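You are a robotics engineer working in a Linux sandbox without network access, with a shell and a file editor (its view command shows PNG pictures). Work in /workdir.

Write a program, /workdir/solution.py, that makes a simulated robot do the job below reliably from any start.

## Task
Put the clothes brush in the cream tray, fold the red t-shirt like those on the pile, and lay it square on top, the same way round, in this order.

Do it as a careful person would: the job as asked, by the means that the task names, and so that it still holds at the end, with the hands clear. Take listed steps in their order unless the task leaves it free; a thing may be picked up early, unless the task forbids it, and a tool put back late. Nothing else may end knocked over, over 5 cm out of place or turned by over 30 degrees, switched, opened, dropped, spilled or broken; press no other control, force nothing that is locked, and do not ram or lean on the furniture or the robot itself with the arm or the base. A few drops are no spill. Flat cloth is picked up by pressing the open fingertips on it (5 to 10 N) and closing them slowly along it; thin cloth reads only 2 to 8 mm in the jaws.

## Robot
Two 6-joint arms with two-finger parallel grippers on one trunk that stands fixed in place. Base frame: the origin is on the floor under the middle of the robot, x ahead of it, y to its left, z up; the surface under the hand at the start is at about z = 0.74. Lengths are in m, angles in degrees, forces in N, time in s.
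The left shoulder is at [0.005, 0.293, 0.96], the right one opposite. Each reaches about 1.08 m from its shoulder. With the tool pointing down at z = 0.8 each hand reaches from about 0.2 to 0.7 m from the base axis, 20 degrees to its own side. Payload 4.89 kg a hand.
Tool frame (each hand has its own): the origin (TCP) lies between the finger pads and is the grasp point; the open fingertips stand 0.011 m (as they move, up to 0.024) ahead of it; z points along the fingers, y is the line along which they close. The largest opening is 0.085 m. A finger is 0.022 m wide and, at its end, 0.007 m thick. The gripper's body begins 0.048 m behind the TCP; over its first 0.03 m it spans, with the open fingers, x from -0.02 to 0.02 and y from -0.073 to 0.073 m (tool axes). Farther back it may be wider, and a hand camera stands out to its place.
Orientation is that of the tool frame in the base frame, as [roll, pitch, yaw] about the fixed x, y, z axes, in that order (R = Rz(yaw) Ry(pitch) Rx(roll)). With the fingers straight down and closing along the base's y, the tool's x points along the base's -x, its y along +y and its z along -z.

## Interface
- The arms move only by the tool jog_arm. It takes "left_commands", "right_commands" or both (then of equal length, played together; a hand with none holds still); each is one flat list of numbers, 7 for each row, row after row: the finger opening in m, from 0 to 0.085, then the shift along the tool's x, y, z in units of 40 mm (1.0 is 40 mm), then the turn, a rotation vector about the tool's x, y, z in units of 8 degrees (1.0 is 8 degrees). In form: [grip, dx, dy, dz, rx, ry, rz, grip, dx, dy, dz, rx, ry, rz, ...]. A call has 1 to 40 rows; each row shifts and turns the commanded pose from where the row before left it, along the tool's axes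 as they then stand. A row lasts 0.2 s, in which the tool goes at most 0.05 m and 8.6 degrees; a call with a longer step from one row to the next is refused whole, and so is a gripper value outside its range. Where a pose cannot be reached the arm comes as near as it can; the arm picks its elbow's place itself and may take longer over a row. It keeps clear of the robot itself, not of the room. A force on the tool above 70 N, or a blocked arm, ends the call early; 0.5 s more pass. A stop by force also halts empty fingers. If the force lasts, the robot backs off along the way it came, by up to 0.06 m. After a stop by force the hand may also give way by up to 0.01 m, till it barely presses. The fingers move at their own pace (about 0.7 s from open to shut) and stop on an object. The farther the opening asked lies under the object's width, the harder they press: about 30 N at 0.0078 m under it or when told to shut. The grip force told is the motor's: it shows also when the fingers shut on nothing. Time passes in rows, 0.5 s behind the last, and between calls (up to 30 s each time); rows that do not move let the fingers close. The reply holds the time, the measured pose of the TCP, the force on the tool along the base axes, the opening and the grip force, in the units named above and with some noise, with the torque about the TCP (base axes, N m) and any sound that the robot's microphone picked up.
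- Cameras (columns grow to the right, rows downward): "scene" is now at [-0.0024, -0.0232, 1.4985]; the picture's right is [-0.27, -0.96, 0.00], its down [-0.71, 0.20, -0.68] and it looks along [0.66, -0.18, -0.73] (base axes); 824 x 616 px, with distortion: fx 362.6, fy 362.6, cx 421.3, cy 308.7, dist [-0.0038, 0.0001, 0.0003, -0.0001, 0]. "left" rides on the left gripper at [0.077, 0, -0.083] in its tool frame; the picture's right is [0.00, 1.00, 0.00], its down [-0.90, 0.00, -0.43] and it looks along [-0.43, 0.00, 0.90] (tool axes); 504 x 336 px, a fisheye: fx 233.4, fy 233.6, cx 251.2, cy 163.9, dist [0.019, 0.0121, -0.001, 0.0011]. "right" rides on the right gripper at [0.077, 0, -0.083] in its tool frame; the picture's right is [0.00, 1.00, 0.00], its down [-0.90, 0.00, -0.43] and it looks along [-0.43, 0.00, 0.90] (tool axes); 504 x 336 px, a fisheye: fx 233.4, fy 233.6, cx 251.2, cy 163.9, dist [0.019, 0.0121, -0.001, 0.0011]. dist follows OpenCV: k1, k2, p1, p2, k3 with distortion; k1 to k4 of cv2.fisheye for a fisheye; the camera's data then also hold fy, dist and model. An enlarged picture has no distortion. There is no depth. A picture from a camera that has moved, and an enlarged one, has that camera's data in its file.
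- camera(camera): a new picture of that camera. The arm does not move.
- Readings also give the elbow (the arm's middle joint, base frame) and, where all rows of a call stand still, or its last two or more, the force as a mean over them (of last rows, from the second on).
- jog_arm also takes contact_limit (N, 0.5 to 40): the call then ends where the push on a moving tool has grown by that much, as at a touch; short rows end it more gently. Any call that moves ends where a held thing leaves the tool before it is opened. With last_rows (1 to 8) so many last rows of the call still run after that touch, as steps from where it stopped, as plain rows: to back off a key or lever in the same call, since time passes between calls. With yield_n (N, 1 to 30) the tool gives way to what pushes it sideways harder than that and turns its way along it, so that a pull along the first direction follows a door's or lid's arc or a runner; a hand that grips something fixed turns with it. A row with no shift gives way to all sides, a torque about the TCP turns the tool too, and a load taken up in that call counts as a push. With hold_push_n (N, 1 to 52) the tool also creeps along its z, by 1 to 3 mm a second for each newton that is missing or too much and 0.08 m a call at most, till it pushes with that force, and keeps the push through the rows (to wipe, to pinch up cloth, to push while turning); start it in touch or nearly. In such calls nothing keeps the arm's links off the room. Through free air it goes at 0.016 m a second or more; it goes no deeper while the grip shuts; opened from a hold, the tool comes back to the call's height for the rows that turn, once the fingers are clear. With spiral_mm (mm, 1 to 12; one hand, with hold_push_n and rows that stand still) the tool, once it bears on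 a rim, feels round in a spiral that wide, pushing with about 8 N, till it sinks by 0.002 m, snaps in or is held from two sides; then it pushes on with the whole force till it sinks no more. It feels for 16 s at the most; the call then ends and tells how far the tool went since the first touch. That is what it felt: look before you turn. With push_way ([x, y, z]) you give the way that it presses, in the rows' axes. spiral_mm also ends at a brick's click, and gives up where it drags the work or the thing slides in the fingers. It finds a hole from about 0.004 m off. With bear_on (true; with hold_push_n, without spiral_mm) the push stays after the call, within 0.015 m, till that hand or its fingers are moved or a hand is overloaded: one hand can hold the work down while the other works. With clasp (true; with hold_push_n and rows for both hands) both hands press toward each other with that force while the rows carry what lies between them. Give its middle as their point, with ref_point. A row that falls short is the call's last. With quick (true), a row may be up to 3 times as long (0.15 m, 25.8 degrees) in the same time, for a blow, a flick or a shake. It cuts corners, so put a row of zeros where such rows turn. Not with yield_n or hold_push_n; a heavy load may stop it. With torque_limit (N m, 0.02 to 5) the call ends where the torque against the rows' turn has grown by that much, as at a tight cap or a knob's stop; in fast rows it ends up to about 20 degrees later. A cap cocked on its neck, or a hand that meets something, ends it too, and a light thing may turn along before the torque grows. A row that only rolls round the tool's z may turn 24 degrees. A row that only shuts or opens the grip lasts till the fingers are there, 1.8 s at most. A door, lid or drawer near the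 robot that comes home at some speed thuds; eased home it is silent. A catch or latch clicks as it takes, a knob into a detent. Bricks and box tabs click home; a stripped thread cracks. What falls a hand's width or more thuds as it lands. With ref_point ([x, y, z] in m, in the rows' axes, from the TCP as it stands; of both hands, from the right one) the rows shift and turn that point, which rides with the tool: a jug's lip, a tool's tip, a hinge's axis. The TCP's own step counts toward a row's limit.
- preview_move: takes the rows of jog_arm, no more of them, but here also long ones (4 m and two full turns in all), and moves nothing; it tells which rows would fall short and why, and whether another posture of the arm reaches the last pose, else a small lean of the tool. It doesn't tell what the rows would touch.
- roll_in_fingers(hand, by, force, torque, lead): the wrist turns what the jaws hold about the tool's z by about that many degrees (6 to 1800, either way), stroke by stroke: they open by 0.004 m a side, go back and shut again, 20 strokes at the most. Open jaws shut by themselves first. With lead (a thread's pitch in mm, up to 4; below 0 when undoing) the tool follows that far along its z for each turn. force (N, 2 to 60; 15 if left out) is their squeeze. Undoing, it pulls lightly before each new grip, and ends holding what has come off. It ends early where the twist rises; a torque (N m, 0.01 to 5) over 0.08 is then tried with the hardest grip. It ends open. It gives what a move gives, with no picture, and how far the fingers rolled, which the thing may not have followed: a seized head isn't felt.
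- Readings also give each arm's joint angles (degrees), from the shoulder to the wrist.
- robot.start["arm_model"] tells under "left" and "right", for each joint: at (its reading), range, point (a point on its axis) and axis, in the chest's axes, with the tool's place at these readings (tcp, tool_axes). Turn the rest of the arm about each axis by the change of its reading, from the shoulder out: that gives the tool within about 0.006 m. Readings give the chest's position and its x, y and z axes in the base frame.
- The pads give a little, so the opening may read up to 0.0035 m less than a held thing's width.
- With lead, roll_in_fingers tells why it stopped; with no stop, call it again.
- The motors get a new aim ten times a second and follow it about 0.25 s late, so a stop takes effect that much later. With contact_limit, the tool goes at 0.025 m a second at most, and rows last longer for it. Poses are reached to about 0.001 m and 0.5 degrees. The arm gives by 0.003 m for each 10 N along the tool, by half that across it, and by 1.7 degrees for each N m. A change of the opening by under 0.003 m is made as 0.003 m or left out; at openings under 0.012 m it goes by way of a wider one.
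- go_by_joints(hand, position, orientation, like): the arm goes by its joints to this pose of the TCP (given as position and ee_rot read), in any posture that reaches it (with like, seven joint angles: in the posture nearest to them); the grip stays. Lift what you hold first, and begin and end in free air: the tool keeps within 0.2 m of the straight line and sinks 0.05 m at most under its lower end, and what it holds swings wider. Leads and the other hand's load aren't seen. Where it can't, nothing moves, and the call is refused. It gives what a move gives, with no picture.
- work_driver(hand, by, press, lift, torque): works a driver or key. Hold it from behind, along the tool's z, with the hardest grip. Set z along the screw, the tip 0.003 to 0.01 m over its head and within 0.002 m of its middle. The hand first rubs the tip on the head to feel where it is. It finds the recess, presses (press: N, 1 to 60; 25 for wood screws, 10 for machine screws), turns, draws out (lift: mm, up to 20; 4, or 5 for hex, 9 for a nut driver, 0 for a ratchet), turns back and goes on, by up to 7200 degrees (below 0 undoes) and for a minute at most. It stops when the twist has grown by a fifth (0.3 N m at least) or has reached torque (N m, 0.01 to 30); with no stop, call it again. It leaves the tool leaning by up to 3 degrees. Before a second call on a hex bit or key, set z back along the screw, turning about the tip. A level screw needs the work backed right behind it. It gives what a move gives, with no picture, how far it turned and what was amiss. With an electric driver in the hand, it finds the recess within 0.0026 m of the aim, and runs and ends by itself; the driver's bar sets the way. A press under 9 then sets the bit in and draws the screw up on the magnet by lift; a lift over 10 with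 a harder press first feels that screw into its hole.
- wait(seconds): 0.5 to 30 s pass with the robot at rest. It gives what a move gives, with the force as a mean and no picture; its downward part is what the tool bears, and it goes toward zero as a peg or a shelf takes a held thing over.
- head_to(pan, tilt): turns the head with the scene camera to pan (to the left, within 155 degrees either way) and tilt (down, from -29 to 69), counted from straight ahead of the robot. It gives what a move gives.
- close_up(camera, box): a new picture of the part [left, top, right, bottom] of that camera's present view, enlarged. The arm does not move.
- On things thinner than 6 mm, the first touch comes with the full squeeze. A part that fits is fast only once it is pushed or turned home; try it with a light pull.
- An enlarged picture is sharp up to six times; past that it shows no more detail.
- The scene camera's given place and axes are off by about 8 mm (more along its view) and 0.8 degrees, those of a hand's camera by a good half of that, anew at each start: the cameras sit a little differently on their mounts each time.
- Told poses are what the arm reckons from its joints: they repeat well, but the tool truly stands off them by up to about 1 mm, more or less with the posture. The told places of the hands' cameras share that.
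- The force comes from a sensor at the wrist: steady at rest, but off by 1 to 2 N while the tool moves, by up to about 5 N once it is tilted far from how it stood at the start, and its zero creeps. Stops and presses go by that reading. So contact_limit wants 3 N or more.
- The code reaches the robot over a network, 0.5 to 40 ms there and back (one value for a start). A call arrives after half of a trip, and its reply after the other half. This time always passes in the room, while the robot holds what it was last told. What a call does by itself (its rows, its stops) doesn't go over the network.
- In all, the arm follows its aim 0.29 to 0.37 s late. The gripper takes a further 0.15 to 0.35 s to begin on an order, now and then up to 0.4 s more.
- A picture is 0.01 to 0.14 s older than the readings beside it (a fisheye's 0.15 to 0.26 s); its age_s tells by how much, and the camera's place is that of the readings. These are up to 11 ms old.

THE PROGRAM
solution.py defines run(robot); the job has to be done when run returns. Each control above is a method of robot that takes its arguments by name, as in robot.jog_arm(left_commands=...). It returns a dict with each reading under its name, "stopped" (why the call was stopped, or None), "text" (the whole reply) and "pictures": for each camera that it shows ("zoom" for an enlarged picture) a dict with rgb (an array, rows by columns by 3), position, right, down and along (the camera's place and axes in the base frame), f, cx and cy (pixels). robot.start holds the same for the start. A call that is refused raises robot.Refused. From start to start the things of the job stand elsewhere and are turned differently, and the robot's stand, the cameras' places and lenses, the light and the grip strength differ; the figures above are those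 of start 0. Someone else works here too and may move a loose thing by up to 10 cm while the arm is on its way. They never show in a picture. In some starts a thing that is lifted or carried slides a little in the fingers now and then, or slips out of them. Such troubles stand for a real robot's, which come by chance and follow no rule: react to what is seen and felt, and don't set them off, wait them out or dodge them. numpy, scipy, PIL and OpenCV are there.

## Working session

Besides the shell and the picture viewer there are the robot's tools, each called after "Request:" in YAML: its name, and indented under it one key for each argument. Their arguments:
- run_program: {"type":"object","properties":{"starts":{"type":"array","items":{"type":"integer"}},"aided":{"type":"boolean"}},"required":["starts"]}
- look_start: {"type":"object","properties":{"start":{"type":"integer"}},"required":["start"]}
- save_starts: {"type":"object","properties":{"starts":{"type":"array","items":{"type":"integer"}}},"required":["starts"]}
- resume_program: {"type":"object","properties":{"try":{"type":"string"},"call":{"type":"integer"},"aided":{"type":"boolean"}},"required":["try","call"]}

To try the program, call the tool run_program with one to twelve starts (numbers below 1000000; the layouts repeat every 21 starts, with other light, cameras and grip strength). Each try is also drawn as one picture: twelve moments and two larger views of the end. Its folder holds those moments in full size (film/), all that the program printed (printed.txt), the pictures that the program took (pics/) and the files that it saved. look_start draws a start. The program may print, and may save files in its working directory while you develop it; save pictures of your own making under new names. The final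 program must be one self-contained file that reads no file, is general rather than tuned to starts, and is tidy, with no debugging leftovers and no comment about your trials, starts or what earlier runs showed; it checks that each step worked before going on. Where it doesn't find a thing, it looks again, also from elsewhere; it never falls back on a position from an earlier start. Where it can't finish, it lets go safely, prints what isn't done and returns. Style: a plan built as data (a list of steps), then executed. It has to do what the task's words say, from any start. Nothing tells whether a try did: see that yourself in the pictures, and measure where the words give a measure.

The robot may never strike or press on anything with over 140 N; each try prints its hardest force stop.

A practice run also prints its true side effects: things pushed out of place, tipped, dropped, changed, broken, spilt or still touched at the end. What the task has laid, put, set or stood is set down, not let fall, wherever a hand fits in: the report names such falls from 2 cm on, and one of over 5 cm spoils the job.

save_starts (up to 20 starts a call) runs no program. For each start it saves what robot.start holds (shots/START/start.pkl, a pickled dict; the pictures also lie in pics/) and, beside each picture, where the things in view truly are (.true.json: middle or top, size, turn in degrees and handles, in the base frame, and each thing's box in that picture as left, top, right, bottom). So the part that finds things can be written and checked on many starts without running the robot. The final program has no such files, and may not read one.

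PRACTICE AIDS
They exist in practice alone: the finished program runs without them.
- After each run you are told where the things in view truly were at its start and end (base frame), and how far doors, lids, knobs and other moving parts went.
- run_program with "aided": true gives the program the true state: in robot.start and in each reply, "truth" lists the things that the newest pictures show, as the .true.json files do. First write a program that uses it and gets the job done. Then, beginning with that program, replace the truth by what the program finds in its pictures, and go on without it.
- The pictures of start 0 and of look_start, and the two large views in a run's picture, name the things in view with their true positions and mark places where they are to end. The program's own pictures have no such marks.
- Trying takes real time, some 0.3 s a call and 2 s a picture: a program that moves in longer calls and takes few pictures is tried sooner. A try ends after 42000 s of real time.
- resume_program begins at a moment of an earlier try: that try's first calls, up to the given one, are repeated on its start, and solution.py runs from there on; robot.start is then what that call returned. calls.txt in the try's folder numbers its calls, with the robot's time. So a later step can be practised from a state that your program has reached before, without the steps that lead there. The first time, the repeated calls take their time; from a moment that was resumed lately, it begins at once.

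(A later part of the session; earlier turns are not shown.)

```bash
cd /workdir && cat src/s0_base.py src/s1_cloth.py
```

```text
"""Put the clothes brush in the tray, fold the red t-shirt and lay it square on the pile.

Lengths are in metres and angles in degrees; places are in the robot's base frame.
"""
from functools import cached_property
from typing import NamedTuple

import cv2
import numpy as np
from scipy import ndimage
from scipy.optimize import least_squares
from scipy.spatial.transform import Rotation
from scipy.stats import siegelslopes

HANDS = ("left", "right")
OTHER = {"left": "right", "right": "left"}
SIDE = {"left": 1.0, "right": -1.0}
ARM_BASE = {h: np.array([0.06, 0.42 * SIDE[h], 0.96]) for h in HANDS}
TABLE_Z = 0.74
UP = np.array([0.0, 0.0, 1.0])

# Sizes: length, width, height.
TABLE = (0.8, 1.5)
TRAY = (0.19, 0.10, 0.022)
BRUSH = (0.13, 0.042, 0.03)
PILE = (0.372, 0.286, 0.039)

# The flat t-shirt as (from the hem, to the side): hem corner, armpit, cuff ends, shoulder, collar tip, back of the neck.
HALF_SHIRT = np.array([(0, 0.243), (0.43, 0.243), (0.415, 0.285), (0.543, 0.366), (0.648, 0.205), (0.693, 0.075), (0.675, 0)])
SHIRT = np.vstack([HALF_SHIRT, HALF_SHIRT[-2::-1] * [1, -1]])
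SLEEVE_SPOTS = np.array([(0.595, 0.25), (0.595, -0.25)])


class Setback(Exception):
    """A step did not work out; the message says what was seen or felt."""


# ---------------------------------------------------------------- plane geometry

def unit(angle):
    a = np.radians(angle)
    return np.stack([np.cos(a), np.sin(a)], -1)


def angle_of(v):
    v = np.asarray(v)
    return np.degrees(np.arctan2(v[..., 1], v[..., 0]))


def wrap(angle, period=360.0):
    return (angle + period / 2) % period - period / 2


def norm(v):
    return np.linalg.norm(v, axis=-1)


def above(xy, height):
    """The points at this height over the table."""
    xy = np.asarray(xy, float)[..., :2]
    return np.concatenate([xy, (TABLE_Z + height + 0 * xy[..., 0])[..., None]], -1)


def subdivided(corners, step):
    """Points along the sides of a polygon."""
    sides = zip(corners, np.roll(corners, -1, 0))
    return np.vstack([np.linspace(a, b, 1 + int(norm(b - a) / step), endpoint=False) for a, b in sides])


class Frame(NamedTuple):
    """A place and a heading on the table; its own coordinates are (ahead, left)."""
    origin: np.ndarray
    yaw: float

    @property
    def ahead(self):
        return unit(self.yaw)

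    @property
    def left(self):
        return unit(self.yaw + 90)

    def world(self, local):
        return self.origin + np.asarray(local, float) @ np.stack([self.ahead, self.left])

    def local(self, points):
        return (np.asarray(points, float)[..., :2] - self.origin) @ np.stack([self.ahead, self.left], 1)

    def at(self, ahead, left, height=0.0):
        return above(self.world([ahead, left]), height)

    def moved(self, ahead, left, turn=0.0):
        return Frame(self.world([ahead, left]), self.yaw + turn)

    def box(self, size, margin=0.0):
        return self.world((np.asarray(size[:2]) / 2 + margin) * [[1, 1], [1, -1], [-1, -1], [-1, 1]])

    def beyond(self, points, size):
        """How far the points lie outside a box of this size; below zero inside it."""
        excess = abs(self.local(points)) - np.asarray(size[:2]) / 2
        return norm(np.maximum(excess, 0)) + np.minimum(excess.max(-1), 0)


# ---------------------------------------------------------------- the arms

class Pose(NamedTuple):
    """A hand's aim. What is None stays as it is.

    yaw is the heading of the slit between the fingers, tilt the level vector
    (in degrees) by which the fingertips lean out of the vertical.
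    """
    pos: np.ndarray = None
    yaw: float = None
    tilt: np.ndarray = None
    grip: float = None

    def after(self, before):
        return Pose(*(b if a is None else np.asarray(a, float) for a, b in zip(self, before)))

    def towards(self, goal, share):
        return Pose(*(a + share * (b - a) for a, b in zip(self[:3], goal[:3])), goal.grip)

    def shifted(self, by):
        return self._replace(pos=self.pos + by)

    def raised_to(self, height):
        return self.shifted(max(TABLE_Z + height - self.pos[2], 0.002) * UP)

    @property
    def rotation(self):
        return tool_rotation(self.yaw, self.tilt)

    @property
    def along(self):
        return self.rotation.apply(UP)


UPRIGHT = np.zeros(2)
LINKS = [(0.062, 7), (0.066, 3), (0.048, 9), (0.048, 4), (0.048, 3), (0.045, 5), (0.027, 4), (0.018, 3), (0.022, 2)]
BALL_RADII = np.concatenate([np.full(count, radius) for radius, count in LINKS])
FINGER_BALLS = slice(-9, -2)
TILTS = np.array([(a, b) for a in range(-80, 81, 8) for b in range(-80, 81, 8) if np.hypot(a, b) <= 80], float)


def tool_rotation(yaw, tilt):
    tilt = np.radians(tilt)
    lean = np.stack([tilt[..., 1], -tilt[..., 0], 0 * tilt[..., 0]], -1)
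    turn = np.radians(yaw)[..., None] * UP
    return Rotation.from_rotvec(lean) * Rotation.from_rotvec(turn) * Rotation.from_rotvec([0, np.pi, 0])


def finger_reach(opening):
    """How far the fingertips stand ahead of the TCP."""
    return float(np.interp(opening, [0, 0.015, 0.03, 0.045, 0.06, 0.085], [0.0236, 0.0239, 0.0234, 0.0213, 0.0185, 0.0106]))


def bearing(hand, point):
    return angle_of(np.asarray(point)[..., :2] - ARM_BASE[hand][:2])


def arm_posture(hand, pos, yaw, tilt):
    """For each yaw and tilt: a cost of the strain on the joints, and the middles of balls that cover the arm."""
    x, y, z = np.moveaxis(tool_rotation(yaw, tilt).as_matrix(), 2, 0)
    base = ARM_BASE[hand] + 0 * z
    wrist3 = pos - 0.242 * z
    radius = np.maximum(norm((wrist3 - base)[:, :2]), 0.14)
    heading = bearing(hand, wrist3) + SIDE[hand] * np.degrees(np.arcsin(0.134 / radius))
    out = np.pad(unit(heading), ((0, 0), (0, 1)))
    aside = SIDE[hand] * np.cross(UP, out)
    link = SIDE[hand] * np.cross(z, aside)
    bend = norm(link)
    link /= np.maximum(bend, 1e-6)[:, None]
    wrist2 = wrist3 - 0.1 * link
    wrist1 = wrist2 + 0.134 * aside
    span = norm(wrist1 - base)
    lift = np.arctan2((wrist1 - base)[:, 2], ((wrist1 - base) * out).sum(1))
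    lift += np.arccos(np.clip((span ** 2 + 0.425 ** 2 - 0.392 ** 2) / (2 * 0.425 * span), -1, 1))
    elbow = base + 0.425 * (np.cos(lift)[:, None] * out + np.sin(lift)[:, None] * UP)
    roll = np.degrees(np.arccos(np.clip(-(x * link).sum(1), -1, 1)))
    excess = [(span - 0.76, 600), (span - 0.805, 5e4), (0.33 - span, 600), (0.22 - span, 5e4), (0.25 - radius, 5e3),
              (0.5 - bend, 2e3), (roll - 160, 50), (abs(yaw - heading) - 160, 50)]
    strain = sum(weight * np.maximum(e, 0) for e, weight in excess)
    ends = [(base - 0.138 * aside, elbow - 0.138 * aside), (elbow - 0.15 * aside, elbow + 0.01 * aside), (elbow, wrist1),
            (wrist1 + 0.01 * aside, wrist2), (wrist2 - 0.025 * link, wrist3), (wrist3 - 0.025 * z, pos - 0.09 * z),
            (pos - 0.06 * z - 0.04 * y, pos - 0.06 * z + 0.04 * y), (pos - 0.03 * z, pos + 0.008 * z),
            (pos - 0.095 * z + 0.04 * x, pos - 0.092 * z + 0.082 * x)]
    balls = np.concatenate([np.linspace(a, b, count, axis=1) for (a, b), (_, count) in zip(ends, LINKS)], 1)
    return strain, balls


def balls_at(hand, pose):
    return arm_posture(hand, pose.pos, np.array([pose.yaw]), np.array([pose.tilt]))[1][0]


def arm_gaps(postures, other):
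    """The clearance between each of many postures of one arm and one posture of the other."""
    squared = (postures ** 2).sum(2)[..., None] + (other ** 2).sum(1) - 2 * postures @ other.T
    return (np.sqrt(np.maximum(squared, 0)) - BALL_RADII[:, None] - BALL_RADII).min((1, 2))


class Options(NamedTuple):
    """Poses that a hand could take, and what each of them costs."""
    pos: np.ndarray
    yaw: np.ndarray
    tilt: np.ndarray
    cost: np.ndarray


def options_near(pose):
    turns = np.repeat([0.0, -15, 15, -35, 35, -60, 60], len(TILTS))
    leans = np.tile(TILTS, (7, 1))
    cost = 1.5 * abs(turns) + 0.5 * norm(leans) + 0.4 * abs(leans @ unit(pose.yaw))
    return Options(pose.pos + np.zeros((len(turns), 3)), pose.yaw + turns, pose.tilt + leans, cost)


def resting_options(hand, now):
    """Upright poses high over the table and beside the robot."""
    turn, radius, height = (a.ravel() for a in np.meshgrid(np.arange(-30.0, 101, 10), np.arange(0.36, 0.85, 0.08), [0.28, 0.4]))
    pos = above(ARM_BASE[hand][:2] + radius[:, None] * unit(SIDE[hand] * turn), height)
    return Options(pos, SIDE[hand] * turn, np.zeros((len(pos), 2)), 20 * norm(pos - now.pos))


class Arms:
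    """Moves both hands along straight legs; the tools lean as far as reach and clearance ask."""

    def __init__(self, robot):
        self.robot = robot
        self.reply = robot.start
        self.walls = []
        self.holding = set()
        self.aim = {}
        for hand in HANDS:
            shut = self.reply[hand + "_grasp_force"] > 5
            self.aim[hand] = self.measured(hand, 0.0 if shut else float(np.clip(self.opening(hand), 0, 0.085)))

    def opening(self, hand):
        return self.reply[hand + "_opening"]

    def force(self, hand):
        return np.array(self.reply[hand + "_wrist_force"], float)

    def measured(self, hand, grip=None):
        pos = np.array(self.reply[hand + "_position"], float)
        rotation = Rotation.from_euler("xyz", self.reply[hand + "_ee_rot"], degrees=True)
        z = rotation.apply(UP)
        tilt = np.degrees(np.arctan2(norm(z[:2]), -z[2])) * unit(angle_of(z))
        twist = (tool_rotation(0.0, tilt).inv() * rotation).as_rotvec(degrees=True)[2]
        return Pose(pos, bearing(hand, pos) + wrap(-twist - bearing(hand, pos)), tilt, grip)

    def room_cost(self, balls):
        """Grows as an arm comes near the table top or a wall."""
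        floor = balls[..., 2] - BALL_RADII - TABLE_Z
        floor[:, FINGER_BALLS] = 1.0
        cost = 4e3 * np.maximum(0.012 - floor.min(1), 0)
        for point, inward in self.walls:
            gap = ((balls[..., :2] - point) @ inward - BALL_RADII).min(1)
            cost += 3e3 * np.maximum(0.03 - gap, 0) + 2e5 * np.maximum(-gap, 0)
        return cost

    def choose(self, options, poses):
        """The cheapest of each hand's options. A hand without options stands at its pose, or gives way if it is empty."""
        balls = {h: balls_at(h, poses[h]) for h in HANDS if h not in options}
        short, best = {}, {}
        for hand, o in options.items():
            strain, postures = arm_posture(hand, o.pos, o.yaw, o.tilt)
            cost = o.cost + strain + self.room_cost(postures)
            order = np.argsort(cost)[:500]
            short[hand] = (order, cost[order], postures[order])
            best[hand], balls[hand] = order[0], postures[order[0]]
        if len(self.holding | set(options)) == 2 and arm_gaps(balls["left"][None], balls["right"])[0] < 0.035:
            for weight in (300, 1000, 5000):
                for hand, (order, cost, postures) in short.items():
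                    k = np.argmin(cost + weight * np.maximum(0.035 - arm_gaps(postures, balls[OTHER[hand]]), 0))
                    best[hand], balls[hand] = order[k], postures[k]
        return {h: Pose(o.pos[best[h]], o.yaw[best[h]], o.tilt[best[h]], poses[h].grip) for h, o in options.items()}

    def is_easy(self, poses, hands, most):
        balls = {}
        for hand, pose in poses.items():
            strain, balls[hand] = arm_posture(hand, pose.pos, np.array([pose.yaw]), np.array([pose.tilt]))
            if hand in hands and (strain + self.room_cost(balls[hand]))[0] > most:
                return False
        return len(self.holding | set(hands)) < 2 or arm_gaps(balls["left"], balls["right"][0])[0] > 0.025

    def eased(self, poses, hands, most):
        if self.is_easy(poses, hands, most):
            return poses
        return {**poses, **self.choose({h: options_near(poses[h]) for h in hands}, poses)}

    def trace(self, legs, step):
        """The poses of both hands, row by row.

        A leg maps hands to poses. It may also give its own "step" (the way in
        one row), and "exact" if the tools are not to lean otherwise than told.
        """
        now, rows = dict(self.aim), []
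        for leg in legs:
            hands = [h for h in HANDS if h in leg]
            goal = {h: leg.get(h, Pose()).after(now[h]) for h in HANDS}
            stations = [goal]
            if not leg.get("exact"):
                goal = self.eased(goal, hands, 5)
                count = int(max(max(norm(goal[h].pos - now[h].pos) / 0.07, abs(goal[h].yaw - now[h].yaw) / 25) for h in hands)) + 1
                between = ({h: now[h].towards(goal[h], k / count) for h in HANDS} for k in range(1, count))
                between = [(poses, self.eased(poses, hands, 60)) for poses in between]
                stations = [eased for poses, eased in between if eased is not poses] + [goal]
            for station in stations:
                count = max(max(norm(station[h].pos - now[h].pos) / leg.get("step", step),
                                (abs(station[h].yaw - now[h].yaw) ** 1.5 + norm(station[h].tilt - now[h].tilt) ** 1.5) ** (2 / 3) / 8.2)
                            for h in hands)
                count = max(1, int(np.ceil(count - 1e-6)))
                rows += [{h: now[h].towards(station[h], k / count) for h in HANDS} for k in range(1, count + 1)]
                now = station
        return rows

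    def give_way(self, hand, rows):
        """Take this empty hand aside if the other arm needs its room for these rows."""
        way = np.vstack([balls_at(OTHER[hand], row[OTHER[hand]]) for row in [self.aim] + rows[::-2]])

        def gaps(postures):
            return np.min([arm_gaps(postures, balls) for balls in way.reshape(-1, len(BALL_RADII), 3)], 0)

        if gaps(balls_at(hand, self.aim[hand])[None])[0] < 0.03:
            rest = resting_options(hand, self.aim[hand])
            crowding = 3e3 * np.maximum(0.12 - gaps(arm_posture(hand, *rest[:3])[1]), 0)
            legs = [{hand: self.aim[hand].raised_to(0.2)}, self.choose({hand: rest._replace(cost=rest.cost + crowding)}, self.aim)]
            self.play([hand], self.trace(legs, 0.049))

    def commands(self, rows):
        """The rows as steps of jog_arm; one that turns a tool too far is halved."""
        now, pending, steps = self.aim, list(rows), []
        while pending:
            row = pending[0]
            turns = {h: (now[h].rotation.inv() * row[h].rotation).as_rotvec(degrees=True) for h in HANDS}
            if max(norm(t) for t in turns.values()) > 8.5:
                pending.insert(0, {h: now[h].towards(row[h], 0.5) for h in HANDS})
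                continue
            shifts = {h: now[h].rotation.inv().apply(row[h].pos - now[h].pos) for h in HANDS}
            steps.append((row, {h: [float(v) for v in (row[h].grip, *shifts[h] / 0.04, *turns[h] / 8)] for h in HANDS}))
            now = pending.pop(0)
        return steps

    def move(self, *legs, step=0.049, pressing=False, **limits):
        """Go along the legs and tell whether the hands got there. A pressing hand is meant to lag behind its aim."""
        hands = [h for h in HANDS if any(h in leg for leg in legs)]
        rows = self.trace(legs, step)
        for idle in set(HANDS) - set(hands) - self.holding:
            self.give_way(idle, rows)
            rows = [{**row, idle: self.aim[idle]} for row in rows]
        return self.play(hands, rows, pressing, **limits)

    def play(self, hands, rows, pressing=False, **limits):
        steps = self.commands(rows)
        for first in range(0, len(steps), 40):
            part = steps[first:first + 40]
            self.reply = self.robot.jog_arm(**{h + "_commands": [v for _, c in part for v in c[h]] for h in hands}, **limits)
            self.aim = dict(part[-1][0])
            reached = {h: self.measured(h, self.aim[h].grip) for h in hands}
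            cut_short = bool(self.reply["stopped"]) or "out of reach" in self.reply["text"] or any(
                norm(p.pos - self.aim[h].pos) > 0.02 or (p.rotation.inv() * self.aim[h].rotation).magnitude() > 0.07
                for h, p in reached.items())
            if cut_short or not pressing:
                self.aim.update(reached)
            if cut_short:
                return False
        return True

    def go(self, *legs, **options):
        """A move that has to get through."""
        if not self.move(*legs, **options):
            raise Setback(f"a move was cut short ({self.reply['stopped'] or 'out of reach'})")


# ---------------------------------------------------------------- handling cloth

def touching(pose, xy, height, opening):
    """The pose with its fingertips, open so wide, round this place and the lower one at this height over the table."""
    slopes = abs(pose.rotation.as_matrix()[..., 2, :2])
    foot = above(xy, height) + (slopes @ [0.009, opening / 2])[..., None] * UP
    return pose._replace(pos=foot - finger_reach(opening) * pose.along, grip=opening)


def pinch_options(hand, xy, pleat, firmness):
    """Poses with both fingertips level; firmness is how much the pleat's heading matters."""
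    yaw, lean = (a.ravel() for a in np.meshgrid(pleat + np.arange(-360.0, 361, 10), np.arange(-40.0, 41, 10)))
    poses = touching(Pose(None, yaw, lean[:, None] * unit(yaw)), xy, 0.004, 0.0)
    cost = firmness * abs(wrap(yaw - pleat, 180)) + 0.7 * abs(lean) + 0.1 * abs(yaw - bearing(hand, xy))
    return Options(poses.pos, yaw, poses.tilt, cost)


def pinch(arms, spots, opening=0.05, thickness=0.002, firmness=1.0):
    """Press the open fingertips on the cloth and shut them slowly. spots maps hands to (place, pleat heading)."""
    poses = arms.choose({h: pinch_options(h, *spots[h], firmness) for h in spots}, arms.aim)
    height = {h: thickness - 0.002 for h in spots}

    def at(rise, gap, sway=0.0, **more):
        return dict({h: touching(poses[h], spots[h][0] + sway * unit(poses[h].yaw), height[h] + rise, gap) for h in spots}, **more)

    arms.go(at(0.09, opening), at(0.02, opening, exact=True))
    idle = {h: arms.force(h)[2] for h in spots}
    arms.move(at(0.006, opening, exact=True), at(0, opening, exact=True), pressing=True)
    for _ in range(6):
        missing = {h: 7.0 - arms.force(h)[2] + idle[h] for h in spots}
        if max(map(abs, missing.values())) < 2.8:
            break
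        for hand in spots:
            height[hand] -= np.clip(0.0003 * missing[hand], -0.004, 0.003)
        arms.move(at(0, opening, exact=True), pressing=True)
    gaps = opening * np.array([0.75, 0.5, 0.25, 0, 0, 0, 0])
    for _ in range(3):
        # A row that sways a little keeps its usual length instead of waiting for the fingers.
        if arms.move(*(at(0.0001 * k, gap, 0.0012 * (1 - k % 2), exact=True) for k, gap in enumerate(gaps)), pressing=True):
            break
        gaps = gaps[-4:]
    arms.holding |= set(spots)
    print("pinch", {h: (round(poses[h].yaw), round(norm(poses[h].tilt)), "z %.4f" % height[h], round(7 - missing[h], 1), arms.opening(h), arms.reply[h + "_grasp_force"]) for h in spots}, arms.reply["time"])  # DEV


def let_go(arms, hands=HANDS, opening=0.03):
    """Open a little and draw the fingers out backwards."""
    back = {h: arms.aim[h].shifted(-0.045 * arms.aim[h].along)._replace(grip=opening) for h in hands}
    arms.move(dict({h: Pose(grip=opening) for h in hands}, exact=True), dict(back, exact=True, step=0.025),
              {h: back[h].shifted(0.05 * UP) for h in hands})
    arms.holding -= set(hands)


def has_cloth(arms, hand):
    return arms.opening(hand) > 0.0012


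def carry(arms, *legs, **options):
    """A move with cloth in the hands that has to get through and keep the cloth."""
    arrived = arms.move(*legs, **options)
    for hand in arms.holding:
        if not has_cloth(arms, hand):
            raise Setback(f"the {hand} hand has lost the shirt")
    if not arrived:
        raise Setback(f"a move with the shirt was cut short ({arms.reply['stopped'] or 'out of reach'})")


class Hold:
    """Cloth between both hands. Its frame lies midway between them, with the left hand on its left."""

    def __init__(self, arms):
        left, right = (arms.aim[h].pos[:2] for h in HANDS)
        self.arms, self.width = arms, norm(left - right)
        self.frame = Frame((left + right) / 2, wrap(angle_of(left - right) - 90))
        self.yaw = {h: arms.aim[h].yaw - self.frame.yaw for h in HANDS}
        self.tilt = {h: self.frame.local(self.frame.origin + arms.aim[h].tilt) for h in HANDS}

    def straighten_hands(self):
        self.yaw, self.tilt = {h: 0.0 for h in HANDS}, {h: UPRIGHT for h in HANDS}

    def at(self, frame, ahead, height, lean=0.0):
        """The leg that brings the hands level across the frame, the fingertips leaning ahead."""
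        tilts = {h: frame.world(self.tilt[h] + [lean, 0]) - frame.origin for h in HANDS}
        return {h: Pose(frame.at(ahead, SIDE[h] * self.width / 2, height), frame.yaw + self.yaw[h], tilts[h]) for h in HANDS}

    def tension(self):  # DEV
        across = self.arms.aim["left"].pos - self.arms.aim["right"].pos  # DEV
        return (self.arms.force("right") - self.arms.force("left")) @ across / norm(across) / 2  # DEV
  # DEV
    def lay(self, frame, way, step, opening):
        """Go along a way of (ahead, height, lean), slacken the cloth and let it go."""
        legs = [self.at(frame, *stop) for stop in way]
        self.width *= 0.965
        carry(self.arms, *legs, self.at(frame, *way[-1]), step=step)
        let_go(self.arms, opening=opening)

    def tauten(self, most, force):
        """Draw the hands apart till the cloth between them is taut."""
        arms, across = self.arms, np.append(Hold(self.arms).frame.left, 0)
        arms.move(dict({h: arms.aim[h].shifted(SIDE[h] * (most - self.width) / 2 * across) for h in HANDS}, exact=True), step=0.02, contact_limit=force)
        self.width = Hold(arms).width
        print("taut %.3f" % Hold(arms).width, "T %.1f" % self.tension(), arms.reply["time"])  # DEV
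```

```bash
cd /workdir && cat src/s2_camera.py src/s3_find.py src/s4_shirt.py
```

```text
# ---------------------------------------------------------------- pictures

class Picture:
    """A picture with its camera, whose told place is put right by a small turn and shift (mount)."""

    def __init__(self, data, mount=np.zeros(6), arm_balls=()):
        self.data = data
        self.arm_balls = arm_balls
        told = np.stack([data["right"], data["down"], data["along"]], 1)
        self.axes = told @ Rotation.from_rotvec(mount[:3]).as_matrix()
        self.position = np.asarray(data["position"]) + told @ mount[3:]
        self.shape = data["rgb"].shape[:2]

    def pixels(self, points):
        d = self.data
        x, y, z = np.moveaxis((np.asarray(points, float) - self.position) @ self.axes, -1, 0)
        a, b = x / np.maximum(z, 1e-3), y / np.maximum(z, 1e-3)
        if d.get("model") == "fisheye":
            off_axis = np.hypot(x, y) + 1e-12
            angle = np.arctan2(off_axis, z)
            scale = angle * np.polyval([*d["dist"][::-1], 1], angle ** 2) / off_axis
            a, b = x * scale, y * scale
        elif d.get("dist") is not None:
            k1, k2, p1, p2, k3 = d["dist"]
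            a, b = np.clip(a, -20, 20), np.clip(b, -20, 20)
            r2 = np.minimum(a * a + b * b, 3)
            radial = np.polyval([k3, k2, k1, 1], r2)
            a, b = a * radial + 2 * p1 * a * b + p2 * (r2 + 2 * a * a), b * radial + p1 * (r2 + 2 * b * b) + 2 * p2 * a * b
        return np.clip(np.stack([d["cx"] + d["f"] * a, d["cy"] + d.get("fy", d["f"]) * b], -1), -3e4, 3e4)

    def span(self, length, xy):
        """About how many pixels this length takes up at a place on the table."""
        return round(length * self.data["f"] / norm(above(xy, 0.0) - self.position))

    def sample(self, image, points):
        """The values of an image of this picture's size at a grid of points."""
        pixels = self.pixels(points).astype(np.float32)
        return cv2.remap(image.astype(np.float32), pixels[..., 0], pixels[..., 1], cv2.INTER_LINEAR)

    def cover(self, solids):
        """The pixels taken up by convex solids, each given by points."""
        mask = np.zeros(self.shape, np.uint8)
        for points in solids:
            points = points[(points - self.position) @ self.axes[:, 2] > 0.02]
            if len(points):
                cv2.fillConvexPoly(mask, cv2.convexHull(self.pixels(points).astype(np.int32)), 1)
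        return mask > 0

    @cached_property
    def channels(self):
        """The logarithms of red, green and blue."""
        return np.moveaxis(np.log(cv2.GaussianBlur(self.data["rgb"].astype(np.float32), (0, 0), 0.8) + 4), 2, 0)

    @cached_property
    def hidden(self):
        """The pixels that the arms may take up."""
        rims = []
        for balls in self.arm_balls:
            for middle, radius in zip(balls, BALL_RADII + 0.012):
                across = np.linalg.svd((middle - self.position)[None])[2][1:]
                rims.append(middle + radius * unit(np.arange(0, 360, 30)) @ across)
        return self.cover(rims)

    @cached_property
    def red(self):
        r, g, b = self.channels
        return (r - g - 1.2 * np.maximum(g - b, 0) > 0.4) & (r > np.log(22))


def block(frame, size, margin=0.0):
    """The corners of a box that stands on the table."""
    corners = frame.box(size, margin)
    return np.vstack([above(corners, 0.0), above(corners, size[2])])


def share_hidden(eye, points, postures, balls=slice(None)):
    """For each posture of an arm, the share of the points that it hides from the eye."""
    lengths = norm(points - eye)
    middles = postures[:, balls] - eye
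    along = middles @ ((points - eye) / lengths[:, None]).T
    nearest = np.clip(along, 0, lengths)
    squared = (middles ** 2).sum(2)[..., None] - 2 * nearest * along + nearest ** 2
    return (squared < (BALL_RADII[balls, None] + 0.02) ** 2).any(1).mean(1)


class Eyes:
    """The scene camera on the head, and the cameras on the hands."""

    def __init__(self, robot, arms):
        self.robot, self.arms = robot, arms
        self.mount = np.zeros(6)
        self.wide = self.look()

    def develop(self, data):
        return Picture(data, self.mount, [balls_at(h, self.arms.aim[h]) for h in HANDS])

    def look(self):
        self.wide = self.develop(self.robot.camera(camera="scene")["pictures"]["scene"])
        return self.wide

    def from_hand(self, hand):
        return Picture(self.robot.camera(camera=hand)["pictures"][hand])

    def turn_to(self, point):
        way = point - self.wide.position * UP
        self.robot.head_to(pan=float(angle_of(way)), tilt=float(min(np.degrees(np.arctan2(-way[2], norm(way[:2]))), 65)))
        return self.look()

    def close_up(self, points):
        """An enlarged picture that holds all the points; the head turns if it has to."""
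        size = np.array(self.wide.shape[::-1])
        pixels = self.wide.pixels(points)
        if (pixels < 0).any() or (pixels > size).any():
            pixels = self.turn_to(np.mean(points, 0)).pixels(points)
        box = np.clip([pixels.min(0), pixels.max(0)], 0, size)
        return self.develop(self.robot.close_up(camera="scene", box=[int(v) for v in box.ravel()])["pictures"]["zoom"])

    def clear_view(self, corners, hands=HANDS):
        """Take these hands out of the way, then give a close-up of the space between the corners."""
        corners = np.asarray(corners)
        points = np.unique((2 * corners[:, None] + corners).reshape(-1, 3) / 3, axis=0)
        arms, options = self.arms, {}
        for hand in hands:
            now = arms.aim[hand]
            if now.pos[2] > TABLE_Z + 0.2 and share_hidden(self.wide.position, points, balls_at(hand, now)[None])[0] == 0:
                continue
            rest = resting_options(hand, now)
            options[hand] = rest._replace(cost=rest.cost + 600 * share_hidden(self.wide.position, points, arm_posture(hand, *rest[:3])[1]))
        if options:
            arms.move({h: arms.aim[h].raised_to(0.2) for h in options}, arms.choose(options, arms.aim))
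        return self.close_up(corners)


class Patch:
    """A square grid of places on the table."""

    def __init__(self, middle, half, cell):
        self.corner, self.cell = np.asarray(middle[:2]) - half, cell
        ticks = np.arange(0, 2 * half, cell)
        self.xy = self.corner + np.stack(np.meshgrid(ticks, ticks, indexing="ij"), -1)

    def read(self, values, xy):
        index = np.moveaxis((np.asarray(xy) - self.corner) / self.cell, -1, 0)
        return ndimage.map_coordinates(values, index, order=1, mode="nearest")


def largest_blob(mask):
    labels, count = ndimage.label(mask)
    return labels == 1 + np.argmax(np.bincount(labels.ravel())[1:]) if count else mask > 0


class Silhouette:
    """The largest red shape round a place, seen from above as if it lay at this height."""

    def __init__(self, picture, middle, blind=False, height=0.005, half=0.6, table=None):
        self.patch = Patch(middle, half, 0.0025)
        mask = picture.sample(picture.red & ~np.asarray(blind), above(self.patch.xy, height)) > 0.5
        if table is not None:
            mask &= table.moved(-0.1, 0).beyond(self.patch.xy, (TABLE[0] + 0.2, TABLE[1])) < 0
        self.mask = ndimage.binary_fill_holes(largest_blob(ndimage.binary_opening(mask, np.ones((2, 2)))))
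        self.points = self.patch.xy[self.mask]
        self.area = len(self.points) * self.patch.cell ** 2

    @cached_property
    def depths(self):
        inside, outside = (cv2.distanceTransform(m.astype(np.uint8), cv2.DIST_L2, 5) for m in (self.mask, ~self.mask))
        return ndimage.gaussian_filter((inside - outside).astype(float), 1.0) * self.patch.cell

    def depth(self, xy):
        """How far the places lie inside the outline; below zero outside it."""
        return self.patch.read(self.depths, xy)

    def extent(self, start, way, most=0.7):
        """How far the shape reaches from each start along the way."""
        lengths = np.arange(0, most, 0.001)
        return ((self.depth(np.asarray(start)[..., None, :] + lengths[:, None] * way) > 0) * lengths).max(-1)


# ---------------------------------------------------------------- finding the rigid things

def find_table(picture):
    """The table's middle and heading, from where its colour begins and ends. The view has to be on the table."""
    sight = picture.axes[:, 2]
    middle = (picture.position + sight * (TABLE_Z - picture.position[2]) / sight[2])[:2]
    patch = Patch(middle, 1.15, 0.005)
    grid = above(patch.xy, 0.0)
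    seen = picture.sample(~picture.hidden & ~ndimage.binary_dilation(picture.red, iterations=3), grid) > 0.99
    colours = np.stack([cv2.GaussianBlur(picture.sample(c, grid), (0, 0), 0.8) for c in picture.channels], -1)
    change = colours - np.median(colours[seen & (norm(patch.xy - middle) < 0.3)], axis=0)
    shade = change.mean(2)
    likeness = np.exp(-(norm(change - shade[..., None]) / 0.07) ** 2 - (shade / 0.5) ** 2)
    slope = np.stack(np.gradient(likeness), -1)
    at_edge = ndimage.binary_erosion(seen, iterations=4) & (norm(slope) > 0.02)
    places, slope = patch.xy[at_edge], slope[at_edge]
    ticks = np.arange(-1.6, 1.6, 0.005)

    def rise(way, among=slice(None)):
        votes = np.histogram((places[among] - middle) @ way, ticks, weights=slope[among] @ way)[0]
        return ndimage.gaussian_filter1d(votes, 1.2)

    yaws = np.arange(-70, 70, 0.25)
    votes = np.array([rise(unit(yaw)) for yaw in yaws]) * (abs(ticks[1:] + 0.4) < 0.32)
    best, front = np.unravel_index(np.argmax(votes), votes.shape)
    table = Frame(middle, yaws[best]).moved(ticks[front] + 0.0025 + TABLE[0] / 2, 0)
    ends = ndimage.gaussian_filter1d(rise(table.left, abs(table.local(places)[:, 0]) < TABLE[0] / 2), 2.0)
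    span = round(TABLE[1] / 0.005)
    return table.moved(0, ticks[np.argmax(ends[:-span] - ends[span:])] + TABLE[1] / 2)


def best_box(picture, image, height, size, patch, yaws, table):
    """The box in which the image stands out most from a band round it: the contrast, and the box's frame."""
    plan = picture.sample(image, above(patch.xy, height)) * (table.beyond(patch.xy, TABLE) < 0.0)
    plan = cv2.GaussianBlur(plan, (0, 0), 0.03 * size[0] / patch.cell)
    centre = (len(plan) - 1) / 2
    inner, outer = (tuple(int((s + band) / patch.cell) // 2 * 2 + 1 for s in size[1::-1]) for band in (0, 0.04))
    share = np.prod(inner) / np.prod(outer)
    best = (-np.inf, None)
    for yaw in yaws:
        turned = cv2.warpAffine(plan, cv2.getRotationMatrix2D((centre, centre), -float(yaw), 1), plan.shape)
        contrast = (cv2.blur(turned, inner) - cv2.blur(turned, outer)) / (1 - share)
        peak = np.unravel_index(np.argmax(contrast), contrast.shape)
        if contrast[peak] > best[0]:
            best = (contrast[peak], Frame(patch.corner + centre * patch.cell, yaw).moved(*(np.array(peak) - centre) * patch.cell))
    return best


def find_box(picture, image, height, size, table, near, least, turn=90):
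    """The frame of a box-shaped thing, sought near a place or on the whole table; None if none stands out enough."""
    patch = Patch(table.origin, 0.9, 0.006) if near is None else Patch(near, 0.16 + 0.7 * size[0], 0.004)
    rough = best_box(picture, image, height, size, patch, table.yaw + np.arange(-turn, turn, 6), table)[1]
    patch = Patch(rough.origin, 0.04 + 0.7 * size[0], 0.0015)
    contrast, frame = best_box(picture, image, height, size, patch, rough.yaw + np.arange(-6, 6.1, 0.5), table)
    print("   box", size, "contrast %.2f" % contrast, frame)  # DEV
    return frame if contrast > least else None


def on_table(picture, table):
    """The pixels that show the table top or what lies on it."""
    return picture.cover([above(subdivided(table.box(TABLE, -0.03), 0.05), 0.0)]) & ~picture.hidden


def creaminess(picture, table):
    """From 0 to 1 for each pixel, as it is lighter and warmer than the table."""
    r, g, b = picture.channels
    cream, shown = r - b + (r + g + b) / 6, on_table(picture, table) & ~picture.red
    if not shown.any():
        return np.zeros(picture.shape)
    return np.clip((cream - np.median(cream[shown]) - 0.02) / 0.15, 0, 1) * (r > np.median(r[shown]) - 0.25) * (r - g < 0.6) * shown


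def find_tray(picture, table, near=None, others=()):
    """The tray's frame. others are solids that may cover a part of it."""
    image = np.where(picture.cover(others), 0.45, creaminess(picture, table))
    return find_box(picture, image, 0.012, (TRAY[0] + 0.012, TRAY[1] + 0.01), table, near, 0.35)


def tray_has_moved(picture, table, tray, hand_pose):
    """Whether some of the tray shows outside its known place; the hand and the brush in it may hide the rest."""
    brush = block(Frame(hand_pose.pos[:2], hand_pose.yaw), (*BRUSH[:2], 0.06), 0.02) + (hand_pose.pos[2] - TABLE_Z - 0.04) * UP
    patch = Patch(tray.origin, 0.2, 0.002)
    cream = picture.sample(creaminess(picture, table) * ~picture.cover([brush]), above(patch.xy, 0.012)) > 0.5
    astray = ndimage.binary_opening(cream & (tray.beyond(patch.xy, TRAY) > 0.012), np.ones((5, 5)))
    print("   astray", astray.sum() * patch.cell ** 2)  # DEV
    return astray.sum() * patch.cell ** 2 > 0.001


def find_pile(picture, table, near=None, top=PILE[2]):
    image = np.where(picture.hidden, 0.4, ndimage.binary_fill_holes(picture.red))
    body = find_box(picture, image, 0.6 * top, np.add(PILE[:2], 0.8 * top - 0.026), table, near, 0.5, 36)
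    # The sloping shoulders leave the far corners empty, which draws the best box back.
    return body and body.moved(0.01, 0)


def find_brush(picture, table, top, near=None):
    """The brush by its wooden back at the height top; if it has rolled over, by the wood and the dark bristles beside it."""
    shown, size = on_table(picture, table), np.add(BRUSH[:2], 0.004)
    r, g, b = picture.channels
    wood = np.clip((g - b - 0.5 * (r - g) - 0.17) / 0.25, 0, 1) * (r > np.log(50)) * shown
    upright = find_box(picture, wood, top - 0.005, size, table, near, 0.55)
    if upright is not None:
        return upright
    by_wood = ndimage.distance_transform_edt(~ndimage.binary_opening(wood > 0.7)) < picture.span(0.03, table.origin if near is None else near)
    bristles = by_wood & shown & ~picture.red & (picture.channels.max(0) < np.log(60))
    return find_box(picture, np.maximum(wood, bristles), top - 0.008, size, table, near, 0.38)


def find_fingertip(picture, pose):
    """The end of the nearer of two shut fingers: where it is, and where the picture shows it (None if it doesn't)."""
    x, y, z = pose.rotation.as_matrix().T
    end = pose.pos + finger_reach(0) * z + 0.007 * y * np.sign(y @ (picture.position - pose.pos))
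    across, along = np.meshgrid(np.arange(-0.065, 0.065, 0.0005), np.arange(-0.065, 0.065, 0.0005))
    grid = end + across[..., None] * x + along[..., None] * z
    pattern = np.ones((57, 81), np.float32)
    pattern[:33, 18:63] = 0
    match = cv2.matchTemplate(picture.sample(np.logaddexp(picture.channels.max(0), 3.0), grid), pattern, cv2.TM_CCOEFF_NORMED)
    row, column = np.unravel_index(np.argmax(match), match.shape)
    print("   tip %.2f" % match.max(), end, across[0, column + 40].round(4), along[row + 32, 0].round(4))  # DEV
    face_on = abs(y @ (end - picture.position)) > 0.7 * norm(end - picture.position)
    return end, picture.pixels(grid[row + 32, column + 40]) if face_on and match.max() > 0.78 else None


# ---------------------------------------------------------------- measuring the shirt

def hang_length(picture, top, blind):
    """How far the cloth hangs down below this point."""
    side = np.append(unit(angle_of(top - picture.position) + 90), 0)
    across, down = np.meshgrid(np.arange(-0.2, 0.2, 0.004), np.arange(0, top[2] - TABLE_Z + 0.04, 0.004))
    cloth = largest_blob(picture.sample(picture.red & ~blind, top + across[..., None] * side - down[..., None] * UP) > 0.5)
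    if cloth.sum() < 300:
        raise Setback("no shirt is seen to hang from the hand")
    return down[cloth].max()


def inside_edge(shirt, xy, inset):
    """The nearest place so far inside the outline, and the heading into the cloth there."""
    places = shirt.patch.xy[abs(shirt.depths - inset) < 0.002]
    if not len(places):
        raise Setback("the shirt is not where it was laid")
    spot = places[np.argmin(norm(places - xy))]
    ring = unit(np.arange(0, 360, 20))
    return spot, angle_of(shirt.depth(spot + 0.025 * ring) @ ring)


def find_tip(shirt, root, allowed=None):
    """Where to pinch the end of the cloth that lies farthest from the root, and the heading into the cloth."""
    points = shirt.points if allowed is None else shirt.points[allowed]
    if len(points) < 50:
        raise Setback("the shirt's end is not seen on the table")
    tip = points[np.argmax(norm(points - root))]
    heading = angle_of(shirt.points[norm(shirt.points - tip) < 0.05].mean(0) - tip)
    return tip + 0.028 * unit(heading), heading


def find_sleeves(shirt, line, width):
    """Where to pinch the sleeves of a shirt that hung between two hands and was laid down behind their line.

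    It lies doubled along that line, so its outline tells which two points were held.
    """
    across = np.linspace(-0.45, 0.45, 28) * width
    seen = shirt.extent(line.world([(0, s) for s in across]), -line.ahead)
    outline = subdivided(SHIRT, 0.012)
    inward = [0.38, 0] - outline[::2]
    holds = outline[::2] + 0.025 * inward / norm(inward)[:, None]
    best = None
    for left, right in holds[np.argwhere(abs(norm(holds[:, None] - holds) + 0.03 - min(width, 0.78)) < 0.07)]:
        fold, scale = Frame((left + right) / 2, angle_of(left - right) - 90), [1, width / norm(left - right)]
        depth, along = (fold.local(outline) * scale).T
        flaps = np.where(abs(along - across[:, None]) < 0.009, depth, 0)
        error = seen - abs(flaps).max(1)
        misfit = abs(error - np.median(error)).mean() + 0.15 * abs(np.median(error)) + 0.1 * abs(norm(left - right) - width)
        if best is None or misfit < best[0]:
            best = misfit, fold.local(SLEEVE_SPOTS) * scale, flaps, np.median(error), left, right
    if best is None or best[0] > 0.05:
        raise Setback("the shirt does not lie open enough to tell its sleeves")
    print("   fit %.3f shift %.3f" % (best[0], best[3]), best[4], best[5], best[1].tolist(), "seen", seen[::3])  # DEV
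    spots, flaps, shift = best[1:4]
    found = {}
    for hand, (depth, along) in zip(HANDS, spots[np.argsort(-spots[:, 1])]):
        other_flap = np.interp(along, across, (-np.sign(depth) * flaps).max(1))
        if abs(along) < width / 2 - 0.13 and abs(depth) < other_flap + 0.02:
            raise Setback("a sleeve lies under other cloth")
        found[hand] = inside_edge(shirt, line.world([-abs(depth) - shift, along]), 0.022)
    return found


def square_up(shirt, frame, stations):
    """The frame at the middle of the cloth's near edge, and the cloth's reach to either side at these distances from it."""
    across = np.linspace(-0.18, 0.18, 19)
    for _ in range(4):
        sides = np.array([shirt.extent(frame.world([(s, 0) for s in stations]), SIDE[h] * frame.left, 0.45) for h in HANDS])
        frame = frame.moved(0, np.median(sides[0] - sides[1]) / 2)
        edge = 0.2 - shirt.extent(frame.world([(0.2, s) for s in across]), -frame.ahead, 0.4)
        slope, offset = siegelslopes(edge, across)
        frame = frame.moved(offset, 0, -np.degrees(np.arctan(slope)))
    print("   squared", frame, "edge", (edge - offset - slope * across)[::2], "sides", sides.tolist())  # DEV
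    if abs(edge - offset - slope * across).mean() > 0.012:
        raise Setback("the shirt's near edge is not straight")
    return frame, sides


def find_print(picture, shirt, height=0.005):
    """The places at which the pale lettering shows on the cloth."""
    green = picture.sample(picture.channels[1], above(shirt.patch.xy, height))
    inside = shirt.depths > 0.03
    return shirt.patch.xy[inside & (green > np.median(green[shirt.mask]) + 0.9)] if inside.any() else np.zeros((0, 2))
```

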